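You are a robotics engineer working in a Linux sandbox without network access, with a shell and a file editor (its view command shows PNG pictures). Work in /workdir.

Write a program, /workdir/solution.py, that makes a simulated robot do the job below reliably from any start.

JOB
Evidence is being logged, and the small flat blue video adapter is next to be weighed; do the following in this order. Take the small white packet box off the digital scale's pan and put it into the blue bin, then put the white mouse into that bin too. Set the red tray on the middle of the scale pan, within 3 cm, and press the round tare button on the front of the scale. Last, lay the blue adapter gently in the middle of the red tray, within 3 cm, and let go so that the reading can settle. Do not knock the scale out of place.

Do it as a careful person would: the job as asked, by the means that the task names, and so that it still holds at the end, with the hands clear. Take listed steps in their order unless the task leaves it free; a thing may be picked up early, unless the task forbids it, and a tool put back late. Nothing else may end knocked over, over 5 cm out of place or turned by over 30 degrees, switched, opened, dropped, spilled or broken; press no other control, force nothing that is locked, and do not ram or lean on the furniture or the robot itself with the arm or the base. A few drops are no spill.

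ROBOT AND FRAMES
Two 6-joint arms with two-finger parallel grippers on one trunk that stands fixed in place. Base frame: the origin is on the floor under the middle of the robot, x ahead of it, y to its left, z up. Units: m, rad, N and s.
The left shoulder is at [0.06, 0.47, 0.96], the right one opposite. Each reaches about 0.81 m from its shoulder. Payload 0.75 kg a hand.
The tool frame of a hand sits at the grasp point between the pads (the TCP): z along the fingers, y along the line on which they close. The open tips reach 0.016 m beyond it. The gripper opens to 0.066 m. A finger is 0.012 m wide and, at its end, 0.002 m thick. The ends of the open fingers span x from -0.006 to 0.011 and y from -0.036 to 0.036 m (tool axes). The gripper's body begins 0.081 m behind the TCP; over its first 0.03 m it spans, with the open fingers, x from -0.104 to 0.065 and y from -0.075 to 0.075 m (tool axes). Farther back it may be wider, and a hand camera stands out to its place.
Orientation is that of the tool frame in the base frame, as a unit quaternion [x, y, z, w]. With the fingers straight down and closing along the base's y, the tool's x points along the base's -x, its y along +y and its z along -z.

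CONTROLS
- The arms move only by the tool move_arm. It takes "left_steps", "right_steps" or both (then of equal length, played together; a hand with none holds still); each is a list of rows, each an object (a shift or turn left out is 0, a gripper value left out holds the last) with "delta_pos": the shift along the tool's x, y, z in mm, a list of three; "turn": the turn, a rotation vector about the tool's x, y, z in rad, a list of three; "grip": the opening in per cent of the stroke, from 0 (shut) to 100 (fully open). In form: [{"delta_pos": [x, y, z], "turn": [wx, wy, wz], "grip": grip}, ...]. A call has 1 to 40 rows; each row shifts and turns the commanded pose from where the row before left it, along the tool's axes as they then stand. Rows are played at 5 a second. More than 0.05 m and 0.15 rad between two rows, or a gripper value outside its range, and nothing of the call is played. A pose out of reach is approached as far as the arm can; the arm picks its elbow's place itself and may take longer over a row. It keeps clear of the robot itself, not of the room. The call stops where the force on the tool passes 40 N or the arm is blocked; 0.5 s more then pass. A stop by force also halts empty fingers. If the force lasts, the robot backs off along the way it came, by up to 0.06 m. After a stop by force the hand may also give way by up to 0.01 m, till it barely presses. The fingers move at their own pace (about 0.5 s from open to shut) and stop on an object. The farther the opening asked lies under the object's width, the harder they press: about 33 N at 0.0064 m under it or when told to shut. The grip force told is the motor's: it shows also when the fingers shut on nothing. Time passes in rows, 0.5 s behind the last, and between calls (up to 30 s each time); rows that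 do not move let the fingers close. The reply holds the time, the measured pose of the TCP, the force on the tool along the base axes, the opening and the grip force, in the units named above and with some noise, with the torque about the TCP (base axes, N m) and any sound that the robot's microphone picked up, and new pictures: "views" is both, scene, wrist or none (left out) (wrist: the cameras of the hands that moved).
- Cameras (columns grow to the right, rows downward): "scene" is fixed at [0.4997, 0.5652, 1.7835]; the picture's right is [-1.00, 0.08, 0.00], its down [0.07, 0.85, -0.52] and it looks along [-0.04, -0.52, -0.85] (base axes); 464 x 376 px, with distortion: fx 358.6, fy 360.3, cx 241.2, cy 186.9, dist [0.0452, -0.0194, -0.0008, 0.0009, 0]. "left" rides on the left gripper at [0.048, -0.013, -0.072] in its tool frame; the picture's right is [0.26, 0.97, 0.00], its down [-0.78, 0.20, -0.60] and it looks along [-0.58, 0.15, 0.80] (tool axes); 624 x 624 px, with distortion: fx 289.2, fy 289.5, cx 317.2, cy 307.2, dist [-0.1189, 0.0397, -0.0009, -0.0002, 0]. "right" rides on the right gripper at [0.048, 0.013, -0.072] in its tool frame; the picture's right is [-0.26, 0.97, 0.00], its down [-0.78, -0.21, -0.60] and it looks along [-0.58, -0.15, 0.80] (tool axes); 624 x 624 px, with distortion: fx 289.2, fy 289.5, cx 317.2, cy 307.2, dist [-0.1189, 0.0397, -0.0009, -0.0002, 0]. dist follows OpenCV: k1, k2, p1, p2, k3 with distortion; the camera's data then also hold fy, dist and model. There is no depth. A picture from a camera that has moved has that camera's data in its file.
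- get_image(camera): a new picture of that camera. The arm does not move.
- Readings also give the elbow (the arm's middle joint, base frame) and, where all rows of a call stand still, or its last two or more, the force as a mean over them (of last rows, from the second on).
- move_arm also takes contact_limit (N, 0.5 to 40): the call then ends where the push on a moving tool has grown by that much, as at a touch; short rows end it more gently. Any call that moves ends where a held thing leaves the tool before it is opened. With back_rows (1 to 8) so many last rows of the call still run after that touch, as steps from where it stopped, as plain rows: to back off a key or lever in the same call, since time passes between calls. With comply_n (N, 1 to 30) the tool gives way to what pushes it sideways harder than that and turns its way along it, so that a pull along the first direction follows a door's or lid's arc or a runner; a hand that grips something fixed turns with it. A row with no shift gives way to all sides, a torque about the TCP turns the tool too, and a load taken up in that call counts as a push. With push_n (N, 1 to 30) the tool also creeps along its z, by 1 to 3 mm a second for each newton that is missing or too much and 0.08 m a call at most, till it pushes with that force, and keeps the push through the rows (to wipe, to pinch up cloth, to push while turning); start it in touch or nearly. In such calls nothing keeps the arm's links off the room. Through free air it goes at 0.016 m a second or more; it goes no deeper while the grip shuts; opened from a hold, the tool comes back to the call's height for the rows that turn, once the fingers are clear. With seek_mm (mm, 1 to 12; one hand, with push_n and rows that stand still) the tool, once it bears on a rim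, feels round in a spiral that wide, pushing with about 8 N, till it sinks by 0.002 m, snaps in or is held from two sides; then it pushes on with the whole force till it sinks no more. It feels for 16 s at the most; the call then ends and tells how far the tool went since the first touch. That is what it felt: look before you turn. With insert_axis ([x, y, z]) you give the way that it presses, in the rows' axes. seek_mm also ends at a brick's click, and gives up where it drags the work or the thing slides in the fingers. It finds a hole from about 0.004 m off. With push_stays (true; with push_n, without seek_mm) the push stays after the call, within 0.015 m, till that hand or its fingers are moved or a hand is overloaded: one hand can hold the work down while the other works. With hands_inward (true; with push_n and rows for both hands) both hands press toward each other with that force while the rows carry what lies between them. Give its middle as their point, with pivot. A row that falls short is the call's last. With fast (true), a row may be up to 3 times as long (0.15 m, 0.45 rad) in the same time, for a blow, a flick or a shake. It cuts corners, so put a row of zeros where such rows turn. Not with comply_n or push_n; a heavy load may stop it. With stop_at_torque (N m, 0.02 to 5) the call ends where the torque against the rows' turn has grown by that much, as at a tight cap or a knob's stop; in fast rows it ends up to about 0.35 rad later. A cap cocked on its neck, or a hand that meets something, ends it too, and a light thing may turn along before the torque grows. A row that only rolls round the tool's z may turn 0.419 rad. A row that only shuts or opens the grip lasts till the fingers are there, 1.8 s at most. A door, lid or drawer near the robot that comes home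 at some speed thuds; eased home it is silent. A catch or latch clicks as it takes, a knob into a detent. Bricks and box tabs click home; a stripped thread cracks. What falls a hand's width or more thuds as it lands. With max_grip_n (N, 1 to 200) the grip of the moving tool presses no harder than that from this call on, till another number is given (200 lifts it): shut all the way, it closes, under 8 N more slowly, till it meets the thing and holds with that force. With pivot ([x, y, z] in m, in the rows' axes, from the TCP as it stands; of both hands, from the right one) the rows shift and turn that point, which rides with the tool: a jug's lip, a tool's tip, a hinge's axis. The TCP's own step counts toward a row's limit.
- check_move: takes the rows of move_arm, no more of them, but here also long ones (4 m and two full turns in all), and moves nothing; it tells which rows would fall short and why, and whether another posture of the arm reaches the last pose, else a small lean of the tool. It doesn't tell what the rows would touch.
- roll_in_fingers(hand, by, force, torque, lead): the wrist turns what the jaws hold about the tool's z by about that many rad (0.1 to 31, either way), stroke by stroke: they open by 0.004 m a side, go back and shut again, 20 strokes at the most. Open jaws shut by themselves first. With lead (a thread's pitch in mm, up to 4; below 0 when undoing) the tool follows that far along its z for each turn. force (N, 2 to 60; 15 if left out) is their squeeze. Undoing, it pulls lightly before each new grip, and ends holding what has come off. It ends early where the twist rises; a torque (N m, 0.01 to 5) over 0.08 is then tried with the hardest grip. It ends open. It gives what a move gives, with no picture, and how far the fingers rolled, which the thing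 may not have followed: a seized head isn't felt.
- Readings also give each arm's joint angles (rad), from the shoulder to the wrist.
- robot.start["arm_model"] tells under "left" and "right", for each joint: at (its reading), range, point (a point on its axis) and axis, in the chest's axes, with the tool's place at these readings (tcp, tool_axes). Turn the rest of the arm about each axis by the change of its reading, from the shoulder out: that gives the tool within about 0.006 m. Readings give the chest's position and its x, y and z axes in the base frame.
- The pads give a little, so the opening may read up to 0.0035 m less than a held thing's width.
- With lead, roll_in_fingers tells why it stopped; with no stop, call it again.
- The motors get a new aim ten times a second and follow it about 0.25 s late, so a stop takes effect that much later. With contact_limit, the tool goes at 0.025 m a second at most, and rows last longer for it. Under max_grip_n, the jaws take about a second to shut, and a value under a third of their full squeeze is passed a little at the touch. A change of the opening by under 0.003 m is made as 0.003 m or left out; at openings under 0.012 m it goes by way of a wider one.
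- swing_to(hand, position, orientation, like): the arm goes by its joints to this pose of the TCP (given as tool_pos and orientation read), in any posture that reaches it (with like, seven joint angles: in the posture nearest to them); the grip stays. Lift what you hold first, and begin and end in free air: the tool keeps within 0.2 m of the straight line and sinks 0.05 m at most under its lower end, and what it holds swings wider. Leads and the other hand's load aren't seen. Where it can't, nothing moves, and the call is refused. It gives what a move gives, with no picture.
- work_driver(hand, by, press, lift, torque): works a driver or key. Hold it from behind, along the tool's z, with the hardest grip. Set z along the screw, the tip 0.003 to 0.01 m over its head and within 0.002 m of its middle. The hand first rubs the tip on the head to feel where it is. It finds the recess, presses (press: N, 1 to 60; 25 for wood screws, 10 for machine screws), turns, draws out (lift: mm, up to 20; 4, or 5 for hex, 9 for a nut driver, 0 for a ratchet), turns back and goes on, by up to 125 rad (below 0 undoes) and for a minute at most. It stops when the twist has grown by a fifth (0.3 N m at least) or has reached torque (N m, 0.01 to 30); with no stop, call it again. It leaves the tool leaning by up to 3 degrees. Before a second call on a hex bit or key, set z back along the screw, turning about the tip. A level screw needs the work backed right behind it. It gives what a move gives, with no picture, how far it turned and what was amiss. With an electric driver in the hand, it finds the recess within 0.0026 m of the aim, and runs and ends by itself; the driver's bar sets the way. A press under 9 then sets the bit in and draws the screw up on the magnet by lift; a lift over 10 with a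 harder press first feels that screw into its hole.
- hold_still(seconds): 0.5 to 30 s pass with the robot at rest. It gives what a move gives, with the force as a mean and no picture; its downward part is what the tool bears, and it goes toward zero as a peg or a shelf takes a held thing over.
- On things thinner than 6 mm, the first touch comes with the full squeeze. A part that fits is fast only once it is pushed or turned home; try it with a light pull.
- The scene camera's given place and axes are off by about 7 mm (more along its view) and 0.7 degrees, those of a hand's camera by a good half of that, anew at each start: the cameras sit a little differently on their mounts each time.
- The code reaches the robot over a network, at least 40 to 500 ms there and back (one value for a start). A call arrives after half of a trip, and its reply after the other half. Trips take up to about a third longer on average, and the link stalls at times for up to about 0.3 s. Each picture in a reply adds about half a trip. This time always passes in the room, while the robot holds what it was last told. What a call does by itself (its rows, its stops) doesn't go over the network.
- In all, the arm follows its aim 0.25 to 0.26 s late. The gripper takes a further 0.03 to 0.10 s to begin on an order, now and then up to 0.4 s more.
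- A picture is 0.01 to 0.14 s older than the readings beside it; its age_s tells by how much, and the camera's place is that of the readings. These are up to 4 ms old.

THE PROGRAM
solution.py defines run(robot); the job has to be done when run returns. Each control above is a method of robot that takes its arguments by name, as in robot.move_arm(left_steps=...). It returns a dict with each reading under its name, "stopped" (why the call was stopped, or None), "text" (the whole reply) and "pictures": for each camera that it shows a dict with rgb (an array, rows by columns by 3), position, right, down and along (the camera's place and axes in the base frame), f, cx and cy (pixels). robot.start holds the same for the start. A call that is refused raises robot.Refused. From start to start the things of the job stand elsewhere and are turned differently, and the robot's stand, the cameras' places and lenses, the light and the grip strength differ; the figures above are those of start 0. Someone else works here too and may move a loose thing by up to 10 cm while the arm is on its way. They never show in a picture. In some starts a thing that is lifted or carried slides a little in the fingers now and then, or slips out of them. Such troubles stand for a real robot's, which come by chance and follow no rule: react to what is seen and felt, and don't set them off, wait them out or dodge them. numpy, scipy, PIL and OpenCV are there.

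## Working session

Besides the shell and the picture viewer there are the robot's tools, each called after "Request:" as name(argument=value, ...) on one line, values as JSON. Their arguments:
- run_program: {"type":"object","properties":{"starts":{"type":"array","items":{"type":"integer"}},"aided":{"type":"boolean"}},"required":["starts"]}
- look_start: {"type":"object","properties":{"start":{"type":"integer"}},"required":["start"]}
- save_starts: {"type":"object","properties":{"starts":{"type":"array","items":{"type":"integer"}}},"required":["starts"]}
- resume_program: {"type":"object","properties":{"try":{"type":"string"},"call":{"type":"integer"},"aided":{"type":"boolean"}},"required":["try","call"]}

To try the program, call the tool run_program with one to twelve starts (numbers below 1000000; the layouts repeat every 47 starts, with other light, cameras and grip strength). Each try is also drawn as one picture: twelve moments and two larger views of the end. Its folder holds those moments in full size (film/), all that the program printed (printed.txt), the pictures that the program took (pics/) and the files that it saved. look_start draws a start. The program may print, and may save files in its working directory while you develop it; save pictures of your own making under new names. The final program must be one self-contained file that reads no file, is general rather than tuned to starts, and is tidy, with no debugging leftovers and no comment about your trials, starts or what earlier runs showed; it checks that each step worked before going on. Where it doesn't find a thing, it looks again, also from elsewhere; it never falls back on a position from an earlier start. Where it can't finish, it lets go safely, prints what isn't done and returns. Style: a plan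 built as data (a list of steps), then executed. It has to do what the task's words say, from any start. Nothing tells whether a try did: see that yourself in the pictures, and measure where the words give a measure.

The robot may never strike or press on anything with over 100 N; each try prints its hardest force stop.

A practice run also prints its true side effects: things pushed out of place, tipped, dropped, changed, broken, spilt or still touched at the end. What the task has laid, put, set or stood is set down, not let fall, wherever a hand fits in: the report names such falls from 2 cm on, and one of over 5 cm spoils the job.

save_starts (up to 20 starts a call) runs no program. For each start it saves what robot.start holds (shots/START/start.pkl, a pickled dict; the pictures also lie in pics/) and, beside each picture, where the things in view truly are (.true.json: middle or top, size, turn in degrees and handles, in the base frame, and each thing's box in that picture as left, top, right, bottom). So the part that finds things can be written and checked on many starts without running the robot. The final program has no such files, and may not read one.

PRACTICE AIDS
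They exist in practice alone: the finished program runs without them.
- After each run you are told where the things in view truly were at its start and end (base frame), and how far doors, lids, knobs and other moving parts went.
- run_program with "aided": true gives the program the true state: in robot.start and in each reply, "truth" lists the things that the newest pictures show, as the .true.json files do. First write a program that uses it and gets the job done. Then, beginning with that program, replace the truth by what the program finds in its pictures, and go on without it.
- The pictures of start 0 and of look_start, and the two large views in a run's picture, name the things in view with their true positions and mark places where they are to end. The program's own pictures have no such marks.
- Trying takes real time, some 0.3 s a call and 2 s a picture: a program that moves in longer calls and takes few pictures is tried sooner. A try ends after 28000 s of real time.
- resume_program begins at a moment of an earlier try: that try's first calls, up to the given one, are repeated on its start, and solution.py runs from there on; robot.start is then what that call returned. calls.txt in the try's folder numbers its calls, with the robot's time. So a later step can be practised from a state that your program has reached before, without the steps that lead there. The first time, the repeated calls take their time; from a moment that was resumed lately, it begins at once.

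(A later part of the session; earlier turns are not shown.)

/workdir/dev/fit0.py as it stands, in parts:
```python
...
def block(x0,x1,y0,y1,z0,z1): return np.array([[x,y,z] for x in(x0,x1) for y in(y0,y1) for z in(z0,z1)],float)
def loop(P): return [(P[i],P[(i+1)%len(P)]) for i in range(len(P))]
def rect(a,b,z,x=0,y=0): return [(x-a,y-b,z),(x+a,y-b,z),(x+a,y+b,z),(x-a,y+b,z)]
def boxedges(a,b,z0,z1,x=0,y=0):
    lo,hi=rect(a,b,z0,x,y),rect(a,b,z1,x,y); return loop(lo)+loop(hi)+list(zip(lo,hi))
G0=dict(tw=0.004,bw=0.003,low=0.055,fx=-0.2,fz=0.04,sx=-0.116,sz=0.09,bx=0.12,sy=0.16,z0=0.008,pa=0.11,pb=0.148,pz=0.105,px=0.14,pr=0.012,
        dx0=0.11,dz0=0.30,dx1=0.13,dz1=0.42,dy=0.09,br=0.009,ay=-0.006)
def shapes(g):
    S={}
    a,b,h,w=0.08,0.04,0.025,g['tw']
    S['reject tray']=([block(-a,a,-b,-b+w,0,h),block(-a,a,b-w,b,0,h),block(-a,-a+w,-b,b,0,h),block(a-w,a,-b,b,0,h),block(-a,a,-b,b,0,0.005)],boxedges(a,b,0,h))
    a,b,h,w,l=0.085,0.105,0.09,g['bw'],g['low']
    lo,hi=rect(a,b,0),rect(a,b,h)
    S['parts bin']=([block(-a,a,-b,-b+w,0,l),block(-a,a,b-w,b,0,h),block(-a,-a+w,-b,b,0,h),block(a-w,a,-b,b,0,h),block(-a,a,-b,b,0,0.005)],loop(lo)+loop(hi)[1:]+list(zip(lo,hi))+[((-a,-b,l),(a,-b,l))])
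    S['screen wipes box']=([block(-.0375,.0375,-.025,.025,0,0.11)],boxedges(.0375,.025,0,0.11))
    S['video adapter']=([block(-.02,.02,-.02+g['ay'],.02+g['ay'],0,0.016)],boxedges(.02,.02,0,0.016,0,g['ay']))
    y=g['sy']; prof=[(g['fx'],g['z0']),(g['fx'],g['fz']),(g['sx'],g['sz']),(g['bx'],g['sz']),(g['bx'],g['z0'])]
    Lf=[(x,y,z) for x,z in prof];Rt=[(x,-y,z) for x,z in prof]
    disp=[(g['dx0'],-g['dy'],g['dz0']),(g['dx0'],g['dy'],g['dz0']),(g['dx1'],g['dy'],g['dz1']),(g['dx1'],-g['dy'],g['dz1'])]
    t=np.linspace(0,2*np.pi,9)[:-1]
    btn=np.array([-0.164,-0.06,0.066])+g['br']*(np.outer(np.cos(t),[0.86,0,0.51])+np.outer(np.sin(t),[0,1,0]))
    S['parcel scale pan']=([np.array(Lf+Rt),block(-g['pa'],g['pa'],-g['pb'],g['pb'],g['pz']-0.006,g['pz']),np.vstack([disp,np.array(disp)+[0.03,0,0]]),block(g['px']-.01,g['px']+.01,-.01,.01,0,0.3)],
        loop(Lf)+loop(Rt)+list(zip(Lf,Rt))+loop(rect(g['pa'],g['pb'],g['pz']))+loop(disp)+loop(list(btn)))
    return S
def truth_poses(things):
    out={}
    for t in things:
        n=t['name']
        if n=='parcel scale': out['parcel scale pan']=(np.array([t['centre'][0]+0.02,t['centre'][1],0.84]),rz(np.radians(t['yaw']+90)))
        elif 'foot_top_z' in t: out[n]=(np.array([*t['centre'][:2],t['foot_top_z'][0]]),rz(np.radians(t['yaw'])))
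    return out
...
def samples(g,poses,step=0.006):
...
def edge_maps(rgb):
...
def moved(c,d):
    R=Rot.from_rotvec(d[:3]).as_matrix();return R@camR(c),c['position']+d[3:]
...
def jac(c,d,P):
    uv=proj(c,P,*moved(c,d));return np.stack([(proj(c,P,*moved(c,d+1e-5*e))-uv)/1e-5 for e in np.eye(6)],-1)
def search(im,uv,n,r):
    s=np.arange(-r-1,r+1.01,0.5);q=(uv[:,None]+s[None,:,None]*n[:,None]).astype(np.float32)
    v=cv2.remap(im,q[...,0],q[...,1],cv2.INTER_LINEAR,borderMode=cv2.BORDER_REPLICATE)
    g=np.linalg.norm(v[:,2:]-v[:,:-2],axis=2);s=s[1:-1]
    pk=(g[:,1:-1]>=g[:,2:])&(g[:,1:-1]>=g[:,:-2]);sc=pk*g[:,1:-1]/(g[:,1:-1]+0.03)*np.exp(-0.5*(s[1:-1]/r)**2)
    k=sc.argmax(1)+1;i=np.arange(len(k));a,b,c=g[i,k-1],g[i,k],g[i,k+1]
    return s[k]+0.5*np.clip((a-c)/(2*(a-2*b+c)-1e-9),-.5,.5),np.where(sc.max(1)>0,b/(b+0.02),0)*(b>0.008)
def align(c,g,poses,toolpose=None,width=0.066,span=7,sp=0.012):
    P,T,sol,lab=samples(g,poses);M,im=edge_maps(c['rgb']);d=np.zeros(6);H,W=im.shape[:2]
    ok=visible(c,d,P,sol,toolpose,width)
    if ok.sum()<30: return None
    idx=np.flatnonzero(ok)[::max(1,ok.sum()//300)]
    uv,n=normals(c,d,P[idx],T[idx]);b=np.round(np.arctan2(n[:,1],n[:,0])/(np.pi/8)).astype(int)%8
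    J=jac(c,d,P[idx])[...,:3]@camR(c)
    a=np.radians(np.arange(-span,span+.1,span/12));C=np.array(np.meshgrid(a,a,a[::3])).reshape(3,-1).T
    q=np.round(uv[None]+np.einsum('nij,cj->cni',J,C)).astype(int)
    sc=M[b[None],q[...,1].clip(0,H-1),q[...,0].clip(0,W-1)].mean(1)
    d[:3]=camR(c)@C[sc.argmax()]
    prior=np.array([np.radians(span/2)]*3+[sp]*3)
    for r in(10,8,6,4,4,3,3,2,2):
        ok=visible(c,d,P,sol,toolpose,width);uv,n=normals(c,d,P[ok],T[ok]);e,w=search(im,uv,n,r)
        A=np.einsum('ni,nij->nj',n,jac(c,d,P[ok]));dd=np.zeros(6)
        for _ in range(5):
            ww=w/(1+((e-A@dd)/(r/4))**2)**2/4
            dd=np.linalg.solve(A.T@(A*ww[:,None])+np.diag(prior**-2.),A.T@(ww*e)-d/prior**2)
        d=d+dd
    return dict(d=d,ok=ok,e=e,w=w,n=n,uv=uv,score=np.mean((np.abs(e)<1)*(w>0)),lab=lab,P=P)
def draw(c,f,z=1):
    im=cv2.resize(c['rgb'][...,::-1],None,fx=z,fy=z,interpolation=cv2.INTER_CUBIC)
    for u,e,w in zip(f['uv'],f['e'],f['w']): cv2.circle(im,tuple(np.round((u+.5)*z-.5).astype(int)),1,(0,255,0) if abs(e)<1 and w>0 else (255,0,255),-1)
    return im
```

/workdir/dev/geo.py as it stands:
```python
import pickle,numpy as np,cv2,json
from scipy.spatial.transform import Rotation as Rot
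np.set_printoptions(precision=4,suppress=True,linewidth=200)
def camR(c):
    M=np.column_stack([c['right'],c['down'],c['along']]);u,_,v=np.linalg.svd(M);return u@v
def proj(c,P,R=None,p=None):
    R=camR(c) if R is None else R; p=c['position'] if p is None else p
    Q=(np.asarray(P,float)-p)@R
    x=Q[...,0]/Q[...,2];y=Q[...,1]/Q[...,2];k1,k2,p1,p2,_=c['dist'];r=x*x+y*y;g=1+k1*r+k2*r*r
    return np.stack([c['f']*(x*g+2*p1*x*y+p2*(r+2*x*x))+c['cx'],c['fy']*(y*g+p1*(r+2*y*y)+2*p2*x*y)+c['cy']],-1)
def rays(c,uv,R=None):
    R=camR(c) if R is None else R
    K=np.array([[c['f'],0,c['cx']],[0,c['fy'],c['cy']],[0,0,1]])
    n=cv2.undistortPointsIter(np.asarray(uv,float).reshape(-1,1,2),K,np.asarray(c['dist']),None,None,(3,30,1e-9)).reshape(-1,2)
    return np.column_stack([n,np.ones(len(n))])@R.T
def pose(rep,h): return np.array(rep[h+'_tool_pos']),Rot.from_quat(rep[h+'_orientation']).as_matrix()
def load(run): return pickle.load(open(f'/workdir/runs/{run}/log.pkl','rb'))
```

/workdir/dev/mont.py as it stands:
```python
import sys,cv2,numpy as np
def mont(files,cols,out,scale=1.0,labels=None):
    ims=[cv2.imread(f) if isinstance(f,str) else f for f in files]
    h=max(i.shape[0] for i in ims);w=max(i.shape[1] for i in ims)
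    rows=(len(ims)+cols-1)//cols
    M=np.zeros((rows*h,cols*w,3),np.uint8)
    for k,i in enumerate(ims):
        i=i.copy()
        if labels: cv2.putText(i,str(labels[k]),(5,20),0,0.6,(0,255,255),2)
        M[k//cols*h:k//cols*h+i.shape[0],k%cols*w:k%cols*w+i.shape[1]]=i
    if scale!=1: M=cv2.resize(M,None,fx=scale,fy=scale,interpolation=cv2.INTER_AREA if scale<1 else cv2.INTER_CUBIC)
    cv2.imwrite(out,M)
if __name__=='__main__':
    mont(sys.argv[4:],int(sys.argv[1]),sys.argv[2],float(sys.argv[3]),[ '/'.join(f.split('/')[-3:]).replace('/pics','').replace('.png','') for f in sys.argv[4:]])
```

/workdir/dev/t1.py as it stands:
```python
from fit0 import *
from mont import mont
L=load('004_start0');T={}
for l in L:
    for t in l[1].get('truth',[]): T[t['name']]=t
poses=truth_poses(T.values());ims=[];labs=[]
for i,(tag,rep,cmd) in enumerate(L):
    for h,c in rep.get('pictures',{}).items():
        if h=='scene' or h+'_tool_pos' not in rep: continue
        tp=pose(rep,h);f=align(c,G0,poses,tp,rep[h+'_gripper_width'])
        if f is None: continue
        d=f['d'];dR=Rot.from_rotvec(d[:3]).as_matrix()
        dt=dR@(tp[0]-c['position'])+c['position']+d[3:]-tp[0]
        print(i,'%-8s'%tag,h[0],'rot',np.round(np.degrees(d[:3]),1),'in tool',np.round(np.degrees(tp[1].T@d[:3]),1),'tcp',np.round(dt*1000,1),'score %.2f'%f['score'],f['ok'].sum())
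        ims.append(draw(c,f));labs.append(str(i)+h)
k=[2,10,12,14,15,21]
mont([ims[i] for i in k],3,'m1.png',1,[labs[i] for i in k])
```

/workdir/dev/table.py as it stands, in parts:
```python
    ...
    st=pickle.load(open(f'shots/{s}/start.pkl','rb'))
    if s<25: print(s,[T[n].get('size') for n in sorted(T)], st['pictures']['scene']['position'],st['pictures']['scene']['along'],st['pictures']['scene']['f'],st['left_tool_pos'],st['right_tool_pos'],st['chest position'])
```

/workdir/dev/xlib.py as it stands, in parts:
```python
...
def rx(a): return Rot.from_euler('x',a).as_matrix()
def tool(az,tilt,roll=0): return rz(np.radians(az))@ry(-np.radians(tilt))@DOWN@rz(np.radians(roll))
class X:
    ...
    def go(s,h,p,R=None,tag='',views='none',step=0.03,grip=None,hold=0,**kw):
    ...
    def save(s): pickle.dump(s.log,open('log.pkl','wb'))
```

View /workdir/dev/m1.png

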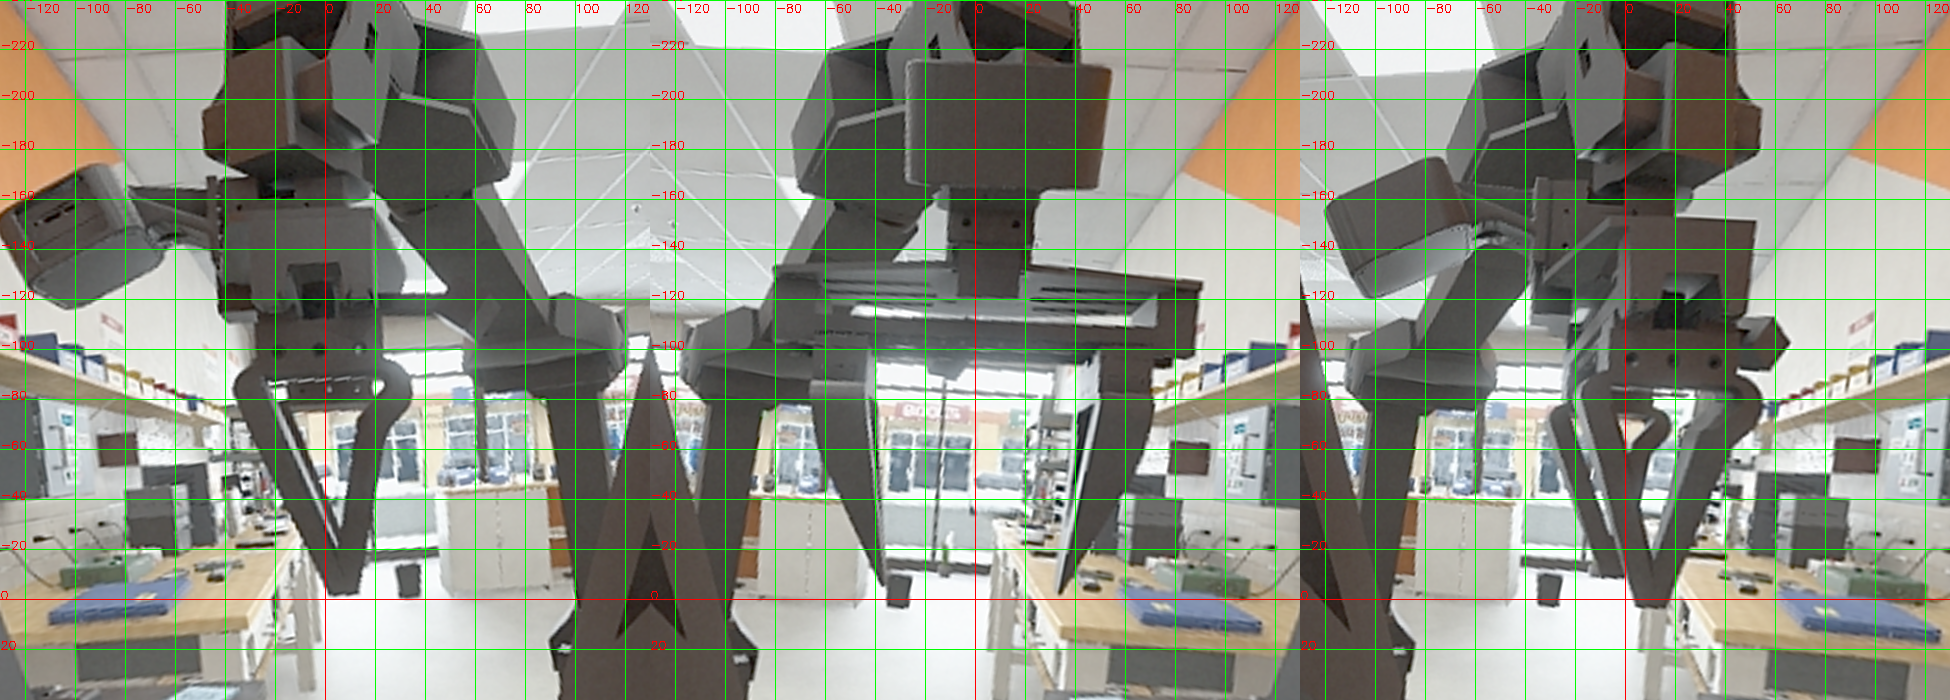

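```bash
cd /workdir/dev; sed -i 's/^k=.*/k=[2,10,12,14,18,19]/' t1.py; python3 t1.py >/dev/null
```

```text
(no output)
```

View /workdir/dev/m1.png

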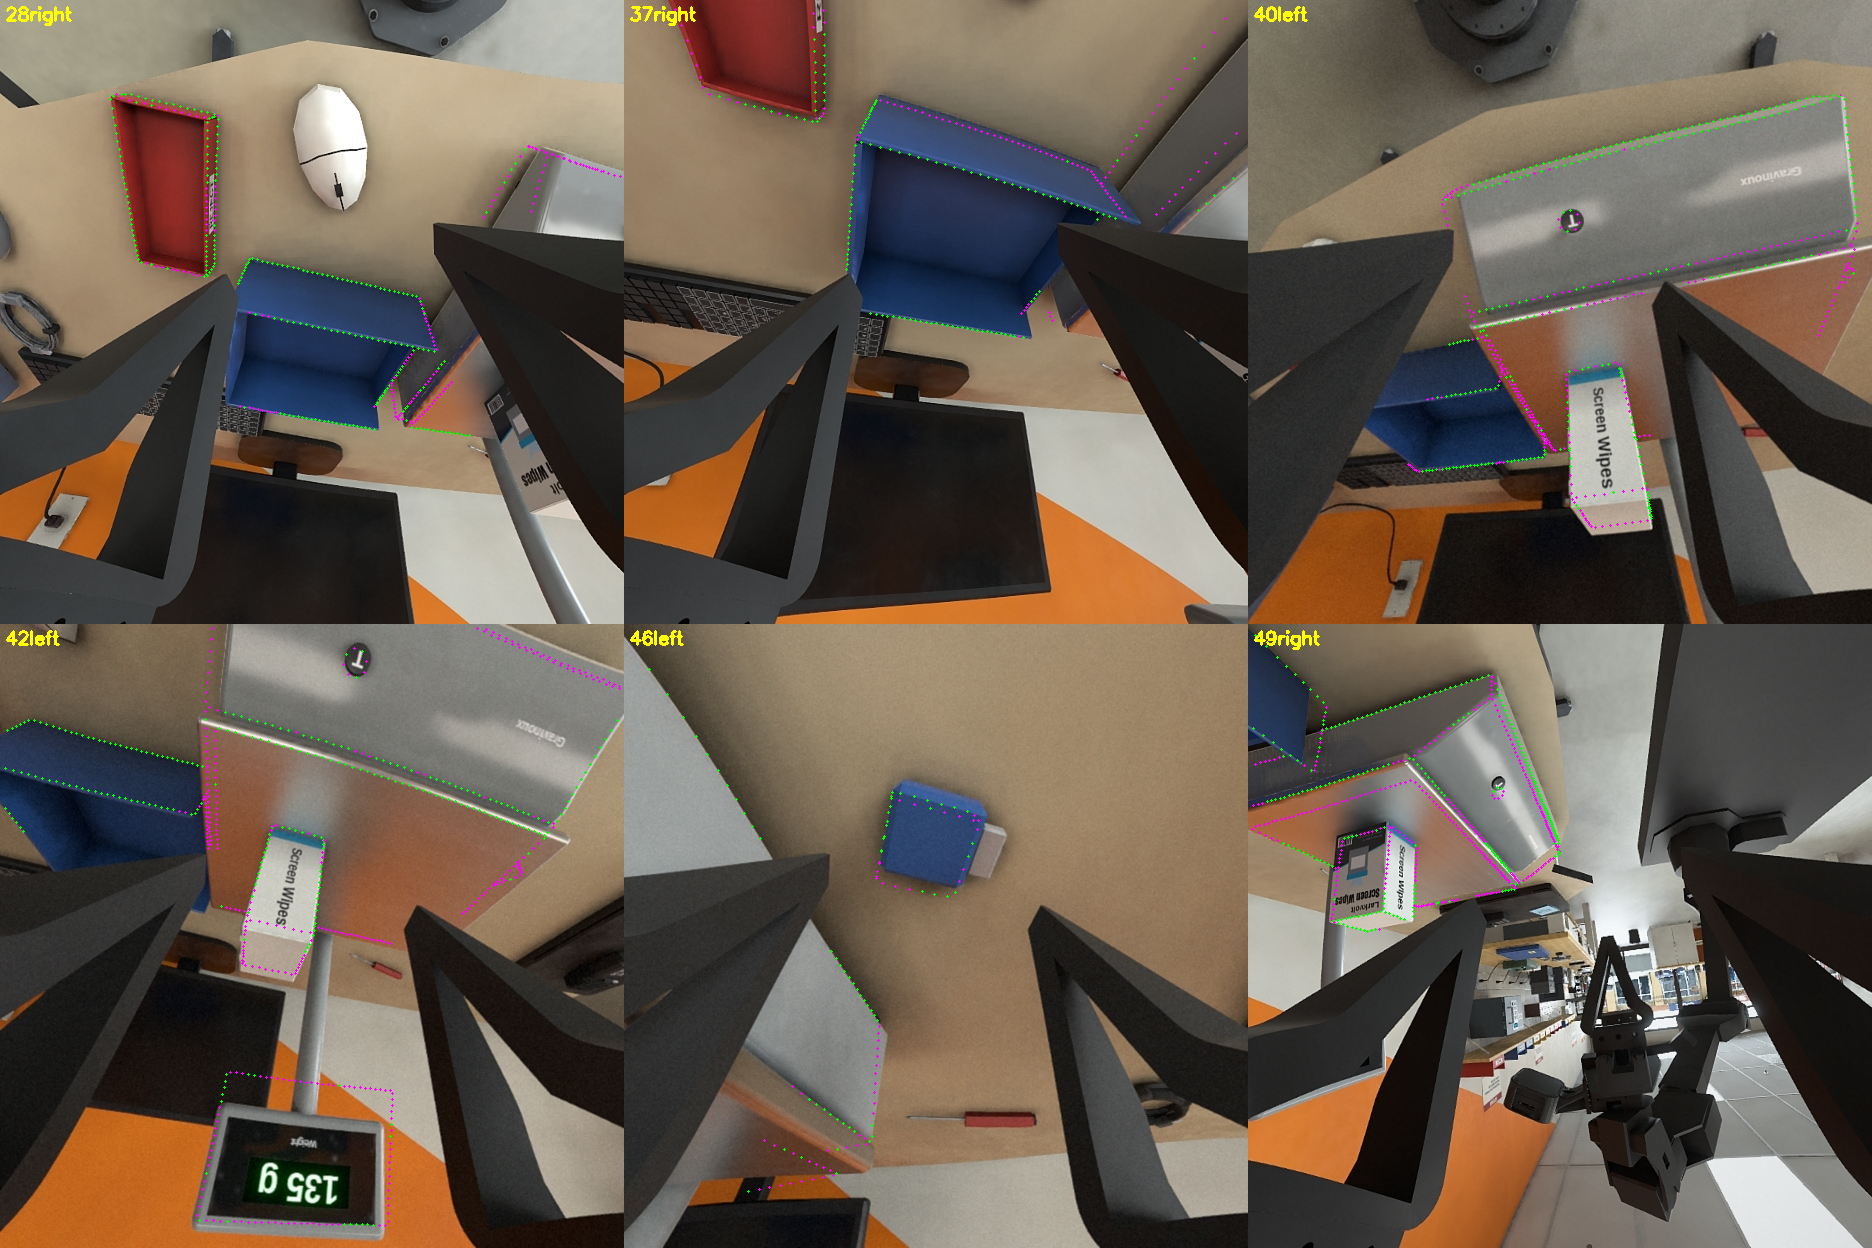

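```bash
cd /workdir/dev; cat > t2.py <<'E'
from fit0 import *
from mont import mont
import sys
V=[]
L=load('004_start0');T={}
for l in L:
    for t in l[1].get('truth',[]): T[t['name']]=t
for i,(tag,rep,cmd) in enumerate(L):
    for h,c in rep.get('pictures',{}).items():
        if h!='scene' and h+'_tool_pos' in rep and i in(28,29,30,37,40,41,42,43,44,45,46,49): V.append((c,truth_poses(T.values()),pose(rep,h)))
for s in range(0,24):
    st=pickle.load(open(f'../shots/{s}/start.pkl','rb'));T={}
    for c in ['scene','left','right']:
        for t in json.load(open(f'../shots/{s}/pics/000_{c}.true.json'))['things']: T.setdefault(t['name'],t)
    for h in ['scene','left','right']:
        if h=='left' and st['left_tool_pos'][1]>0.3: continue
        V.append((st['pictures'][h],truth_poses(T.values()),None if h=='scene' else pose(st,h)))
g=dict(G0,sy=0.15,pa=0.12,pb=0.16,dz0=0.32,dz1=0.42,dx0=0.115,dx1=0.135,sx=-0.12,br=0.01)
keys=['low','fx','fz','sx','sz','bx','sy','z0','pa','pb','pz','dx0','dz0','dx1','dz1','dy','br','ay']
for it in range(5):
    H=np.eye(len(keys))/0.01**2;b=np.zeros(len(keys));F=[]
    for c,poses,tp in V:
        f=align(c,g,poses,tp,span=7 if tp else 2);F.append(f)
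        if f is None or f['score']<0.4: continue
        d,ok=f['d'],f['ok'];P=f['P'][ok];_,im=edge_maps(c['rgb']) if 0 else (0,cv2.GaussianBlur(np.sqrt(c['rgb'].astype(np.float32)/255),(0,0),1.0))
        r=[6,4,3,3,2][it];e,w=search(im,f['uv'],f['n'],r);w=w/(1+(e/(r/3))**2)**2
        A=np.einsum('ni,nij->nj',f['n'],jac(c,d,P))
        B=np.stack([np.einsum('ni,ni->n',f['n'],proj(c,samples(dict(g,**{k:g[k]+1e-5}),poses)[0][ok],*moved(c,d))-f['uv'])/1e-5 for k in keys],-1)
        AA=np.linalg.inv(A.T@(A*w[:,None])+np.diag([1/0.05**2]*3+[1/0.01**2]*3));AB=A.T@(B*w[:,None])
        H+=B.T@(B*w[:,None])-AB.T@AA@AB;b+=B.T@(w*e)-AB.T@AA@(A.T@(w*e))
    x=np.linalg.solve(H,b)
    for k,v in zip(keys,x): g[k]+=1.3*v
    print({k:round(float(g[k]),4) for k in keys},np.mean([f['score'] for f in F if f]))
pickle.dump(g,open('g.pkl','wb'))
k=[4,6,7,11,12,15]
mont([draw(V[i][0],F[i]) if i<12 else draw(V[i][0],F[i],2)[100:724,150:774] for i in k],3,'m1.png',1)
E
time python3 t2.py
```

```text
{'low': 0.0531, 'fx': -0.2011, 'fz': 0.0403, 'sx': -0.1189, 'sz': 0.0895, 'bx': 0.1211, 'sy': 0.1492, 'z0': 0.0101, 'pa': 0.1181, 'pb': 0.1594, 'pz': 0.1045, 'dx0': 0.1163, 'dz0': 0.3204, 'dx1': 0.133, 'dz1': 0.4205, 'dy': 0.0894, 'br': 0.0098, 'ay': -0.0029} 0.6218420654447867
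{'low': 0.0525, 'fx': -0.2014, 'fz': 0.0401, 'sx': -0.118, 'sz': 0.0889, 'bx': 0.1215, 'sy': 0.1487, 'z0': 0.0113, 'pa': 0.1164, 'pb': 0.159, 'pz': 0.1042, 'dx0': 0.1169, 'dz0': 0.3206, 'dx1': 0.1325, 'dz1': 0.4208, 'dy': 0.0893, 'br': 0.0099, 'ay': -0.0012} 0.6599611908207059
{'low': 0.0518, 'fx': -0.2013, 'fz': 0.0401, 'sx': -0.1173, 'sz': 0.0885, 'bx': 0.122, 'sy': 0.1485, 'z0': 0.0116, 'pa': 0.1153, 'pb': 0.1588, 'pz': 0.1039, 'dx0': 0.1174, 'dz0': 0.3205, 'dx1': 0.1325, 'dz1': 0.4208, 'dy': 0.0891, 'br': 0.01, 'ay': -0.0001} 0.7022110202828525
{'low': 0.0511, 'fx': -0.2012, 'fz': 0.0401, 'sx': -0.1166, 'sz': 0.0879, 'bx': 0.1227, 'sy': 0.1483, 'z0': 0.0115, 'pa': 0.1146, 'pb': 0.1587, 'pz': 0.1036, 'dx0': 0.1177, 'dz0': 0.3207, 'dx1': 0.1321, 'dz1': 0.4209, 'dy': 0.089, 'br': 0.01, 'ay': 0.0009} 0.7191939960957762
{'low': 0.0506, 'fx': -0.2012, 'fz': 0.04, 'sx': -0.1163, 'sz': 0.0876, 'bx': 0.1232, 'sy': 0.1483, 'z0': 0.0116, 'pa': 0.1142, 'pb': 0.1586, 'pz': 0.1034, 'dx0': 0.1178, 'dz0': 0.3207, 'dx1': 0.1317, 'dz1': 0.421, 'dy': 0.0891, 'br': 0.01, 'ay': 0.0015} 0.7313860884942222
real	2m14.908s
user	2m2.245s
sys	0m12.731s
```

View /workdir/dev/m1.png

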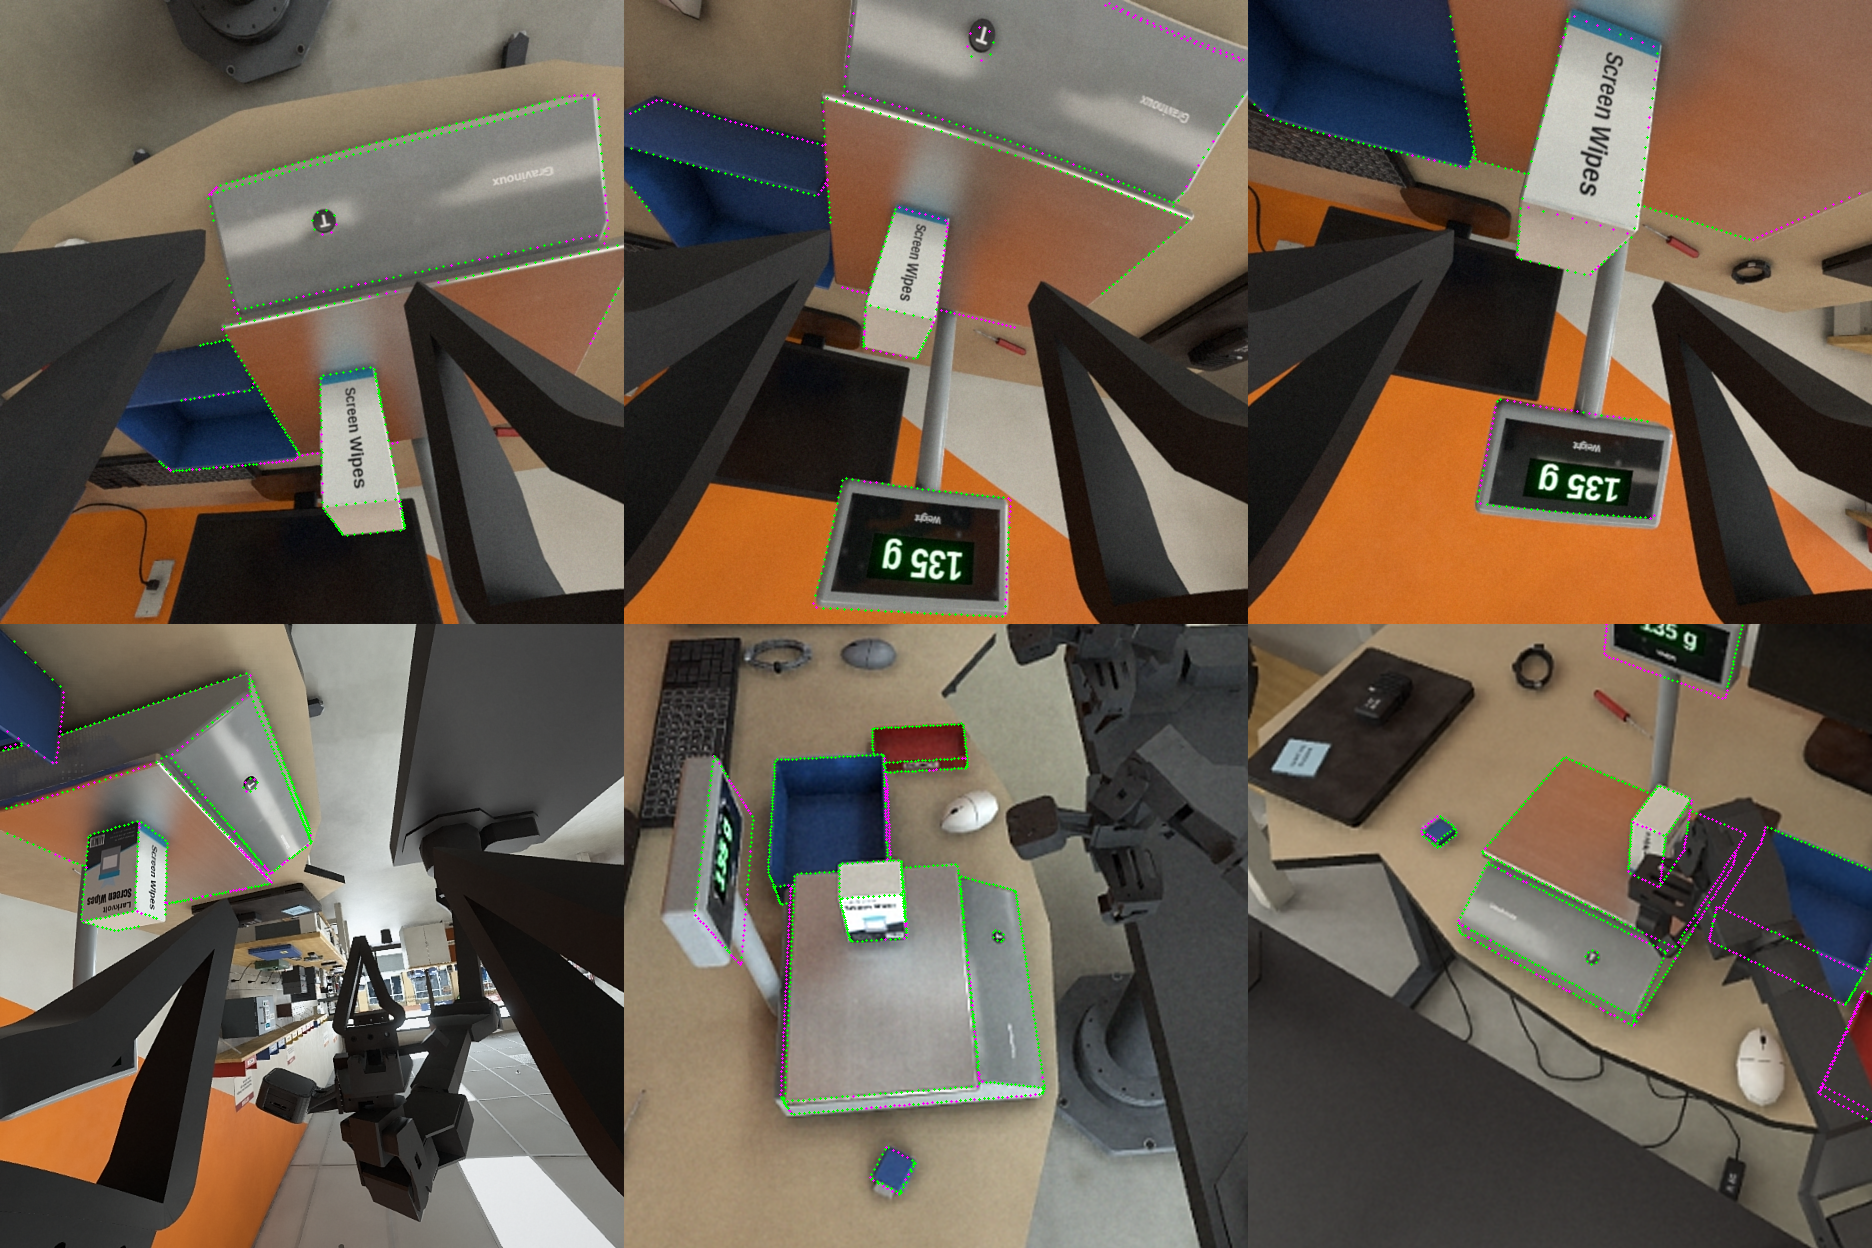

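```bash
cd /workdir/dev; python3 - <<'E'
import re
s=open('fit0.py').read()
s=s.replace("br=0.009,ay=-0.006)","br=0.009,ay=0.006,pf=-0.114,dt=0.03,pt=0.006,bz=0.0,aw=0.02,al=0.02,ah=0.016)")
s=s.replace("block(-g['pa'],g['pa'],-g['pb'],g['pb'],g['pz']-0.006,g['pz']),np.vstack([disp,np.array(disp)+[0.03,0,0]])","block(g['pf'],g['pa'],-g['pb'],g['pb'],g['pz']-g['pt'],g['pz']),np.vstack([disp,back])")
s=s.replace("    t=np.linspace(0,2*np.pi,9)","    back=list(np.array(disp)+[g['dt'],0,0])\n    t=np.linspace(0,2*np.pi,9)")
s=s.replace("loop(rect(g['pa'],g['pb'],g['pz']))+loop(disp)","loop(rect((g['pa']-g['pf'])/2,g['pb'],g['pz'],(g['pa']+g['pf'])/2))+loop(disp)+loop(back)+list(zip(disp,back))")
s=s.replace("np.array([-0.164,-0.06,0.066])","np.array([-0.164,-0.06,0.066])+g['bz']*np.array([-.51,0,.86])")
s=s.replace("def align(c,g,poses,toolpose=None,width=0.066,span=7,sp=0.012):","def align(c,g,poses,toolpose=None,width=0.066,span=7,sp=0.012,d0=None):")
s=s.replace("    d[:3]=camR(c)@C[sc.argmax()]\n","    d[:3]=camR(c)@C[sc.argmax()]\n    if d0 is not None: d=d0\n")
s=s.replace("([block(-.02,.02,-.02+g['ay'],.02+g['ay'],0,0.016)],boxedges(.02,.02,0,0.016,0,g['ay']))","([block(-g['aw'],g['aw'],-g['al']+g['ay'],g['al']+g['ay'],0,g['ah'])],boxedges(g['aw'],g['al'],0,g['ah'],0,g['ay']))")
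open('fit0.py','w').write(s)
s=open('t2.py').read()
s=re.sub(r"g=dict\(G0,sy.*","g=dict(G0,**pickle.load(open('g.pkl','rb')));g.update(ay=0.006,dx0=0.13,dx1=0.13,pa=0.117,low=0.05)",s)
s=s.replace("'br','ay']","'br','ay','pf','dt','bz','aw','al']").replace("range(5)","range(7)").replace("[6,4,3,3,2]","[6,5,4,3,3,2,2]").replace("1.3*v","1.8*v")
open('t2.py','w').write(s)
E
time python3 t2.py | tail -3; python3 t1.py >/dev/null; sed -i 's/f=align(c,G0,/f=align(c,pickle.load(open("g.pkl","rb")),/' t1.py; python3 t1.py
```

```text
{'low': 0.0483, 'fx': -0.2013, 'fz': 0.0398, 'sx': -0.1152, 'sz': 0.0871, 'bx': 0.1293, 'sy': 0.1475, 'z0': 0.0109, 'pa': 0.1128, 'pb': 0.1588, 'pz': 0.1034, 'dx0': 0.1306, 'dz0': 0.3215, 'dx1': 0.1294, 'dz1': 0.4223, 'dy': 0.0893, 'br': 0.01, 'ay': 0.0059, 'pf': -0.1139, 'dt': 0.028, 'bz': 0.001, 'aw': 0.0195, 'al': 0.0203} 0.7650093920505329
{'low': 0.0481, 'fx': -0.2013, 'fz': 0.0396, 'sx': -0.1152, 'sz': 0.087, 'bx': 0.1295, 'sy': 0.1475, 'z0': 0.0108, 'pa': 0.1128, 'pb': 0.1588, 'pz': 0.1033, 'dx0': 0.1308, 'dz0': 0.3213, 'dx1': 0.1295, 'dz1': 0.4224, 'dy': 0.0894, 'br': 0.0099, 'ay': 0.0059, 'pf': -0.1139, 'dt': 0.0278, 'bz': 0.0012, 'aw': 0.0195, 'al': 0.0202} 0.7659090266401123
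{'low': 0.048, 'fx': -0.2013, 'fz': 0.0395, 'sx': -0.1152, 'sz': 0.0869, 'bx': 0.1296, 'sy': 0.1475, 'z0': 0.0107, 'pa': 0.1129, 'pb': 0.1588, 'pz': 0.1032, 'dx0': 0.131, 'dz0': 0.3212, 'dx1': 0.1297, 'dz1': 0.4223, 'dy': 0.0896, 'br': 0.0099, 'ay': 0.0058, 'pf': -0.1139, 'dt': 0.0276, 'bz': 0.0013, 'aw': 0.0195, 'al': 0.0201} 0.7655586154828684
0 start    r rot [-1.7 -2.9  1.1] in tool [ 1.8 -2.9 -1. ] tcp [ 4.6 -4.  -7.8] score 0.80 424
0 start    l rot [-0.1 -0.1  0.5] in tool [ 0.1 -0.1 -0.5] tcp [ 2.1  0.3 -5.6] score 0.78 400
28 mouse    r rot [-3.3 -3.1  0.8] in tool [ 4.3 -1.3 -0.9] tcp [ 0.8 -0.4 -7.5] score 0.77 377
29 mouse    r rot [-2.3 -2.1  2.1] in tool [ 3.  -0.8 -2.1] tcp [ 3.8 -2.7 -1.6] score 0.65 310
30 mouse    r rot [-3.5 -2.6  3.5] in tool [ 4.3 -0.7 -3.6] tcp [ 3.8 -5.5 -4.8] score 0.61 245
31 shut     r rot [-0.7 -1.   2.4] in tool [ 1.1 -0.6 -2.4] tcp [ 6.8 -0.8  3. ] score 0.54 68
32 half     r rot [-2.5 -2.2  2.6] in tool [ 3.2 -0.9 -2.6] tcp [-1.1 -2.2 -6.8] score 0.71 129
33 open     r rot [-3.4 -1.5  3. ] in tool [ 3.7  0.2 -2.9] tcp [ 4.3 -7.6 -0.9] score 0.61 312
34 tray     r rot [-2.8 -0.4  3.5] in tool [ 2.9 -0.4 -3.4] tcp [ 2.7 -5.9 -0.5] score 0.94 123
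35 tray     r rot [-3.8 -1.   3.4] in tool [ 3.8 -1.  -3.5] tcp [ 0.8 -5.6  0.7] score 0.84 116
37 bin      r rot [-3.9 -3.4  1. ] in tool [ 4.7 -1.1 -2.2] tcp [ 0.6 -3.5 -8.2] score 0.81 224
38 bin      r rot [-3.  -2.2  2. ] in tool [ 2.  -0.4 -3.7] tcp [ 0.9 -4.  -3.7] score 0.64 168
40 button   l rot [ 0.2 -0.3  0.9] in tool [-0.3 -0.1 -0.9] tcp [ 3.1 -1.7 -9.9] score 0.79 472
41 button   l rot [-0.2  0.4 -0.4] in tool [0.3 0.4 0.4] tcp [ 2.3 -0.2 -4.3] score 0.73 227
42 box      l rot [-0.3 -1.2  0.3] in tool [ 0.2 -1.2 -0.3] tcp [ -0.6  -0.4 -13.7] score 0.75 540
43 box      l rot [-0.3  0.1  0.2] in tool [ 0.   0.1 -0.4] tcp [ 2.8 -1.7 -5.6] score 0.84 332
44 up       l rot [-0.8 -1.3  0.4] in tool [ 0.8 -1.3 -0.4] tcp [  3.1   1.6 -11. ] score 0.74 280
45 adapter  l rot [ 2.7  0.2 -0. ] in tool [-2.7  0.2 -0. ] tcp [ 0.6 -2.5 -0.4] score 0.71 75
46 adapter  l rot [1.3 0.7 0. ] in tool [-0.8  1.2 -0. ] tcp [-1.2  4.  -4.3] score 0.60 115
49 see      r rot [-3.8 -3.2  1.1] in tool [ 1.5  3.8 -3. ] tcp [  5.9   6.4 -10.3] score 0.73 521
real	3m39.787s
user	3m20.493s
sys	0m19.270s
```

```bash
cd /workdir; cat > dev/e2.py <<'E'
def run(robot):
    x=X(robot);T=x.truth
    rng=np.random.default_rng(1)
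    sc=np.array(T['parcel scale']['centre']);sy=sc[1]
    S={'left':np.array([0.06,0.47,0.96]),'right':np.array([0.06,-0.47,0.96])}
    x.go('left',[0.27,0.55,1.14],tool(0,0),'park')
    def reach(h,p,R): return np.linalg.norm(p-0.2*R[:,2]-S[h])
    def tour(h,lo,hi,n,aim):
        k=0
        while k<n:
            p=rng.uniform(lo,hi);d=aim-p
            az=np.degrees(np.arctan2(d[1],d[0]))+rng.uniform(-35,35)
            if abs(az)>100: continue
            R=rx(np.radians(rng.uniform(-12,12)))@tool(az,rng.uniform(-5,40))
            if not 0.3<reach(h,p,R)<0.585: continue
            x.go(h,p,R,'tour',views='wrist');k+=1
            if k%4==0:
                x.go(h,p+[0,0,-0.03],R,'down',views='wrist')
                x.go(h,p+[0,0.02,-0.03],R,'side',views='wrist')
                x.go(h,p,R,'again',views='wrist')
    tour('right',[0.28,sy-0.5,1.05],[0.5,sy-0.22,1.12],16,np.array([0.6,sy-0.25,0]))
    m=np.array(T['mouse']['centre'])
    x.go('right',m+[-0.03,0,0.17],tool(0,0),'mouse',views='wrist')
    for az,tilt,back,up in((0,30,0.06,0.05),(0,45,0.07,0.045),(45,40,0.07,0.045),(90,40,0.07,0.06),(45,0,0.02,0.06),(-30,0,0.02,0.1)):
        x.go('right',m+[-back*np.cos(np.radians(az)),-back*np.sin(np.radians(az)),up],tool(az,tilt),'mouse',views='wrist')
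    x.go('right',[0.3,sy-0.5,1.1],tool(0,0),'park')
    for g in(100,75,50,25,0): x.go('right',[0.3,sy-0.5,1.1],tool(0,-15),'finger',views='wrist',grip=g,hold=3)
    x.go('right',[0.25,-0.5,1.14],tool(0,0),'park',grip=100)
    tour('left',[0.27,sy-0.08,1.11],[0.42,sy+0.3,1.16],12,np.array([0.55,sy-0.03,0]))
    x.save()
E
cat dev/xlib.py dev/e2.py > solution.py
```

```text
(no output)
```

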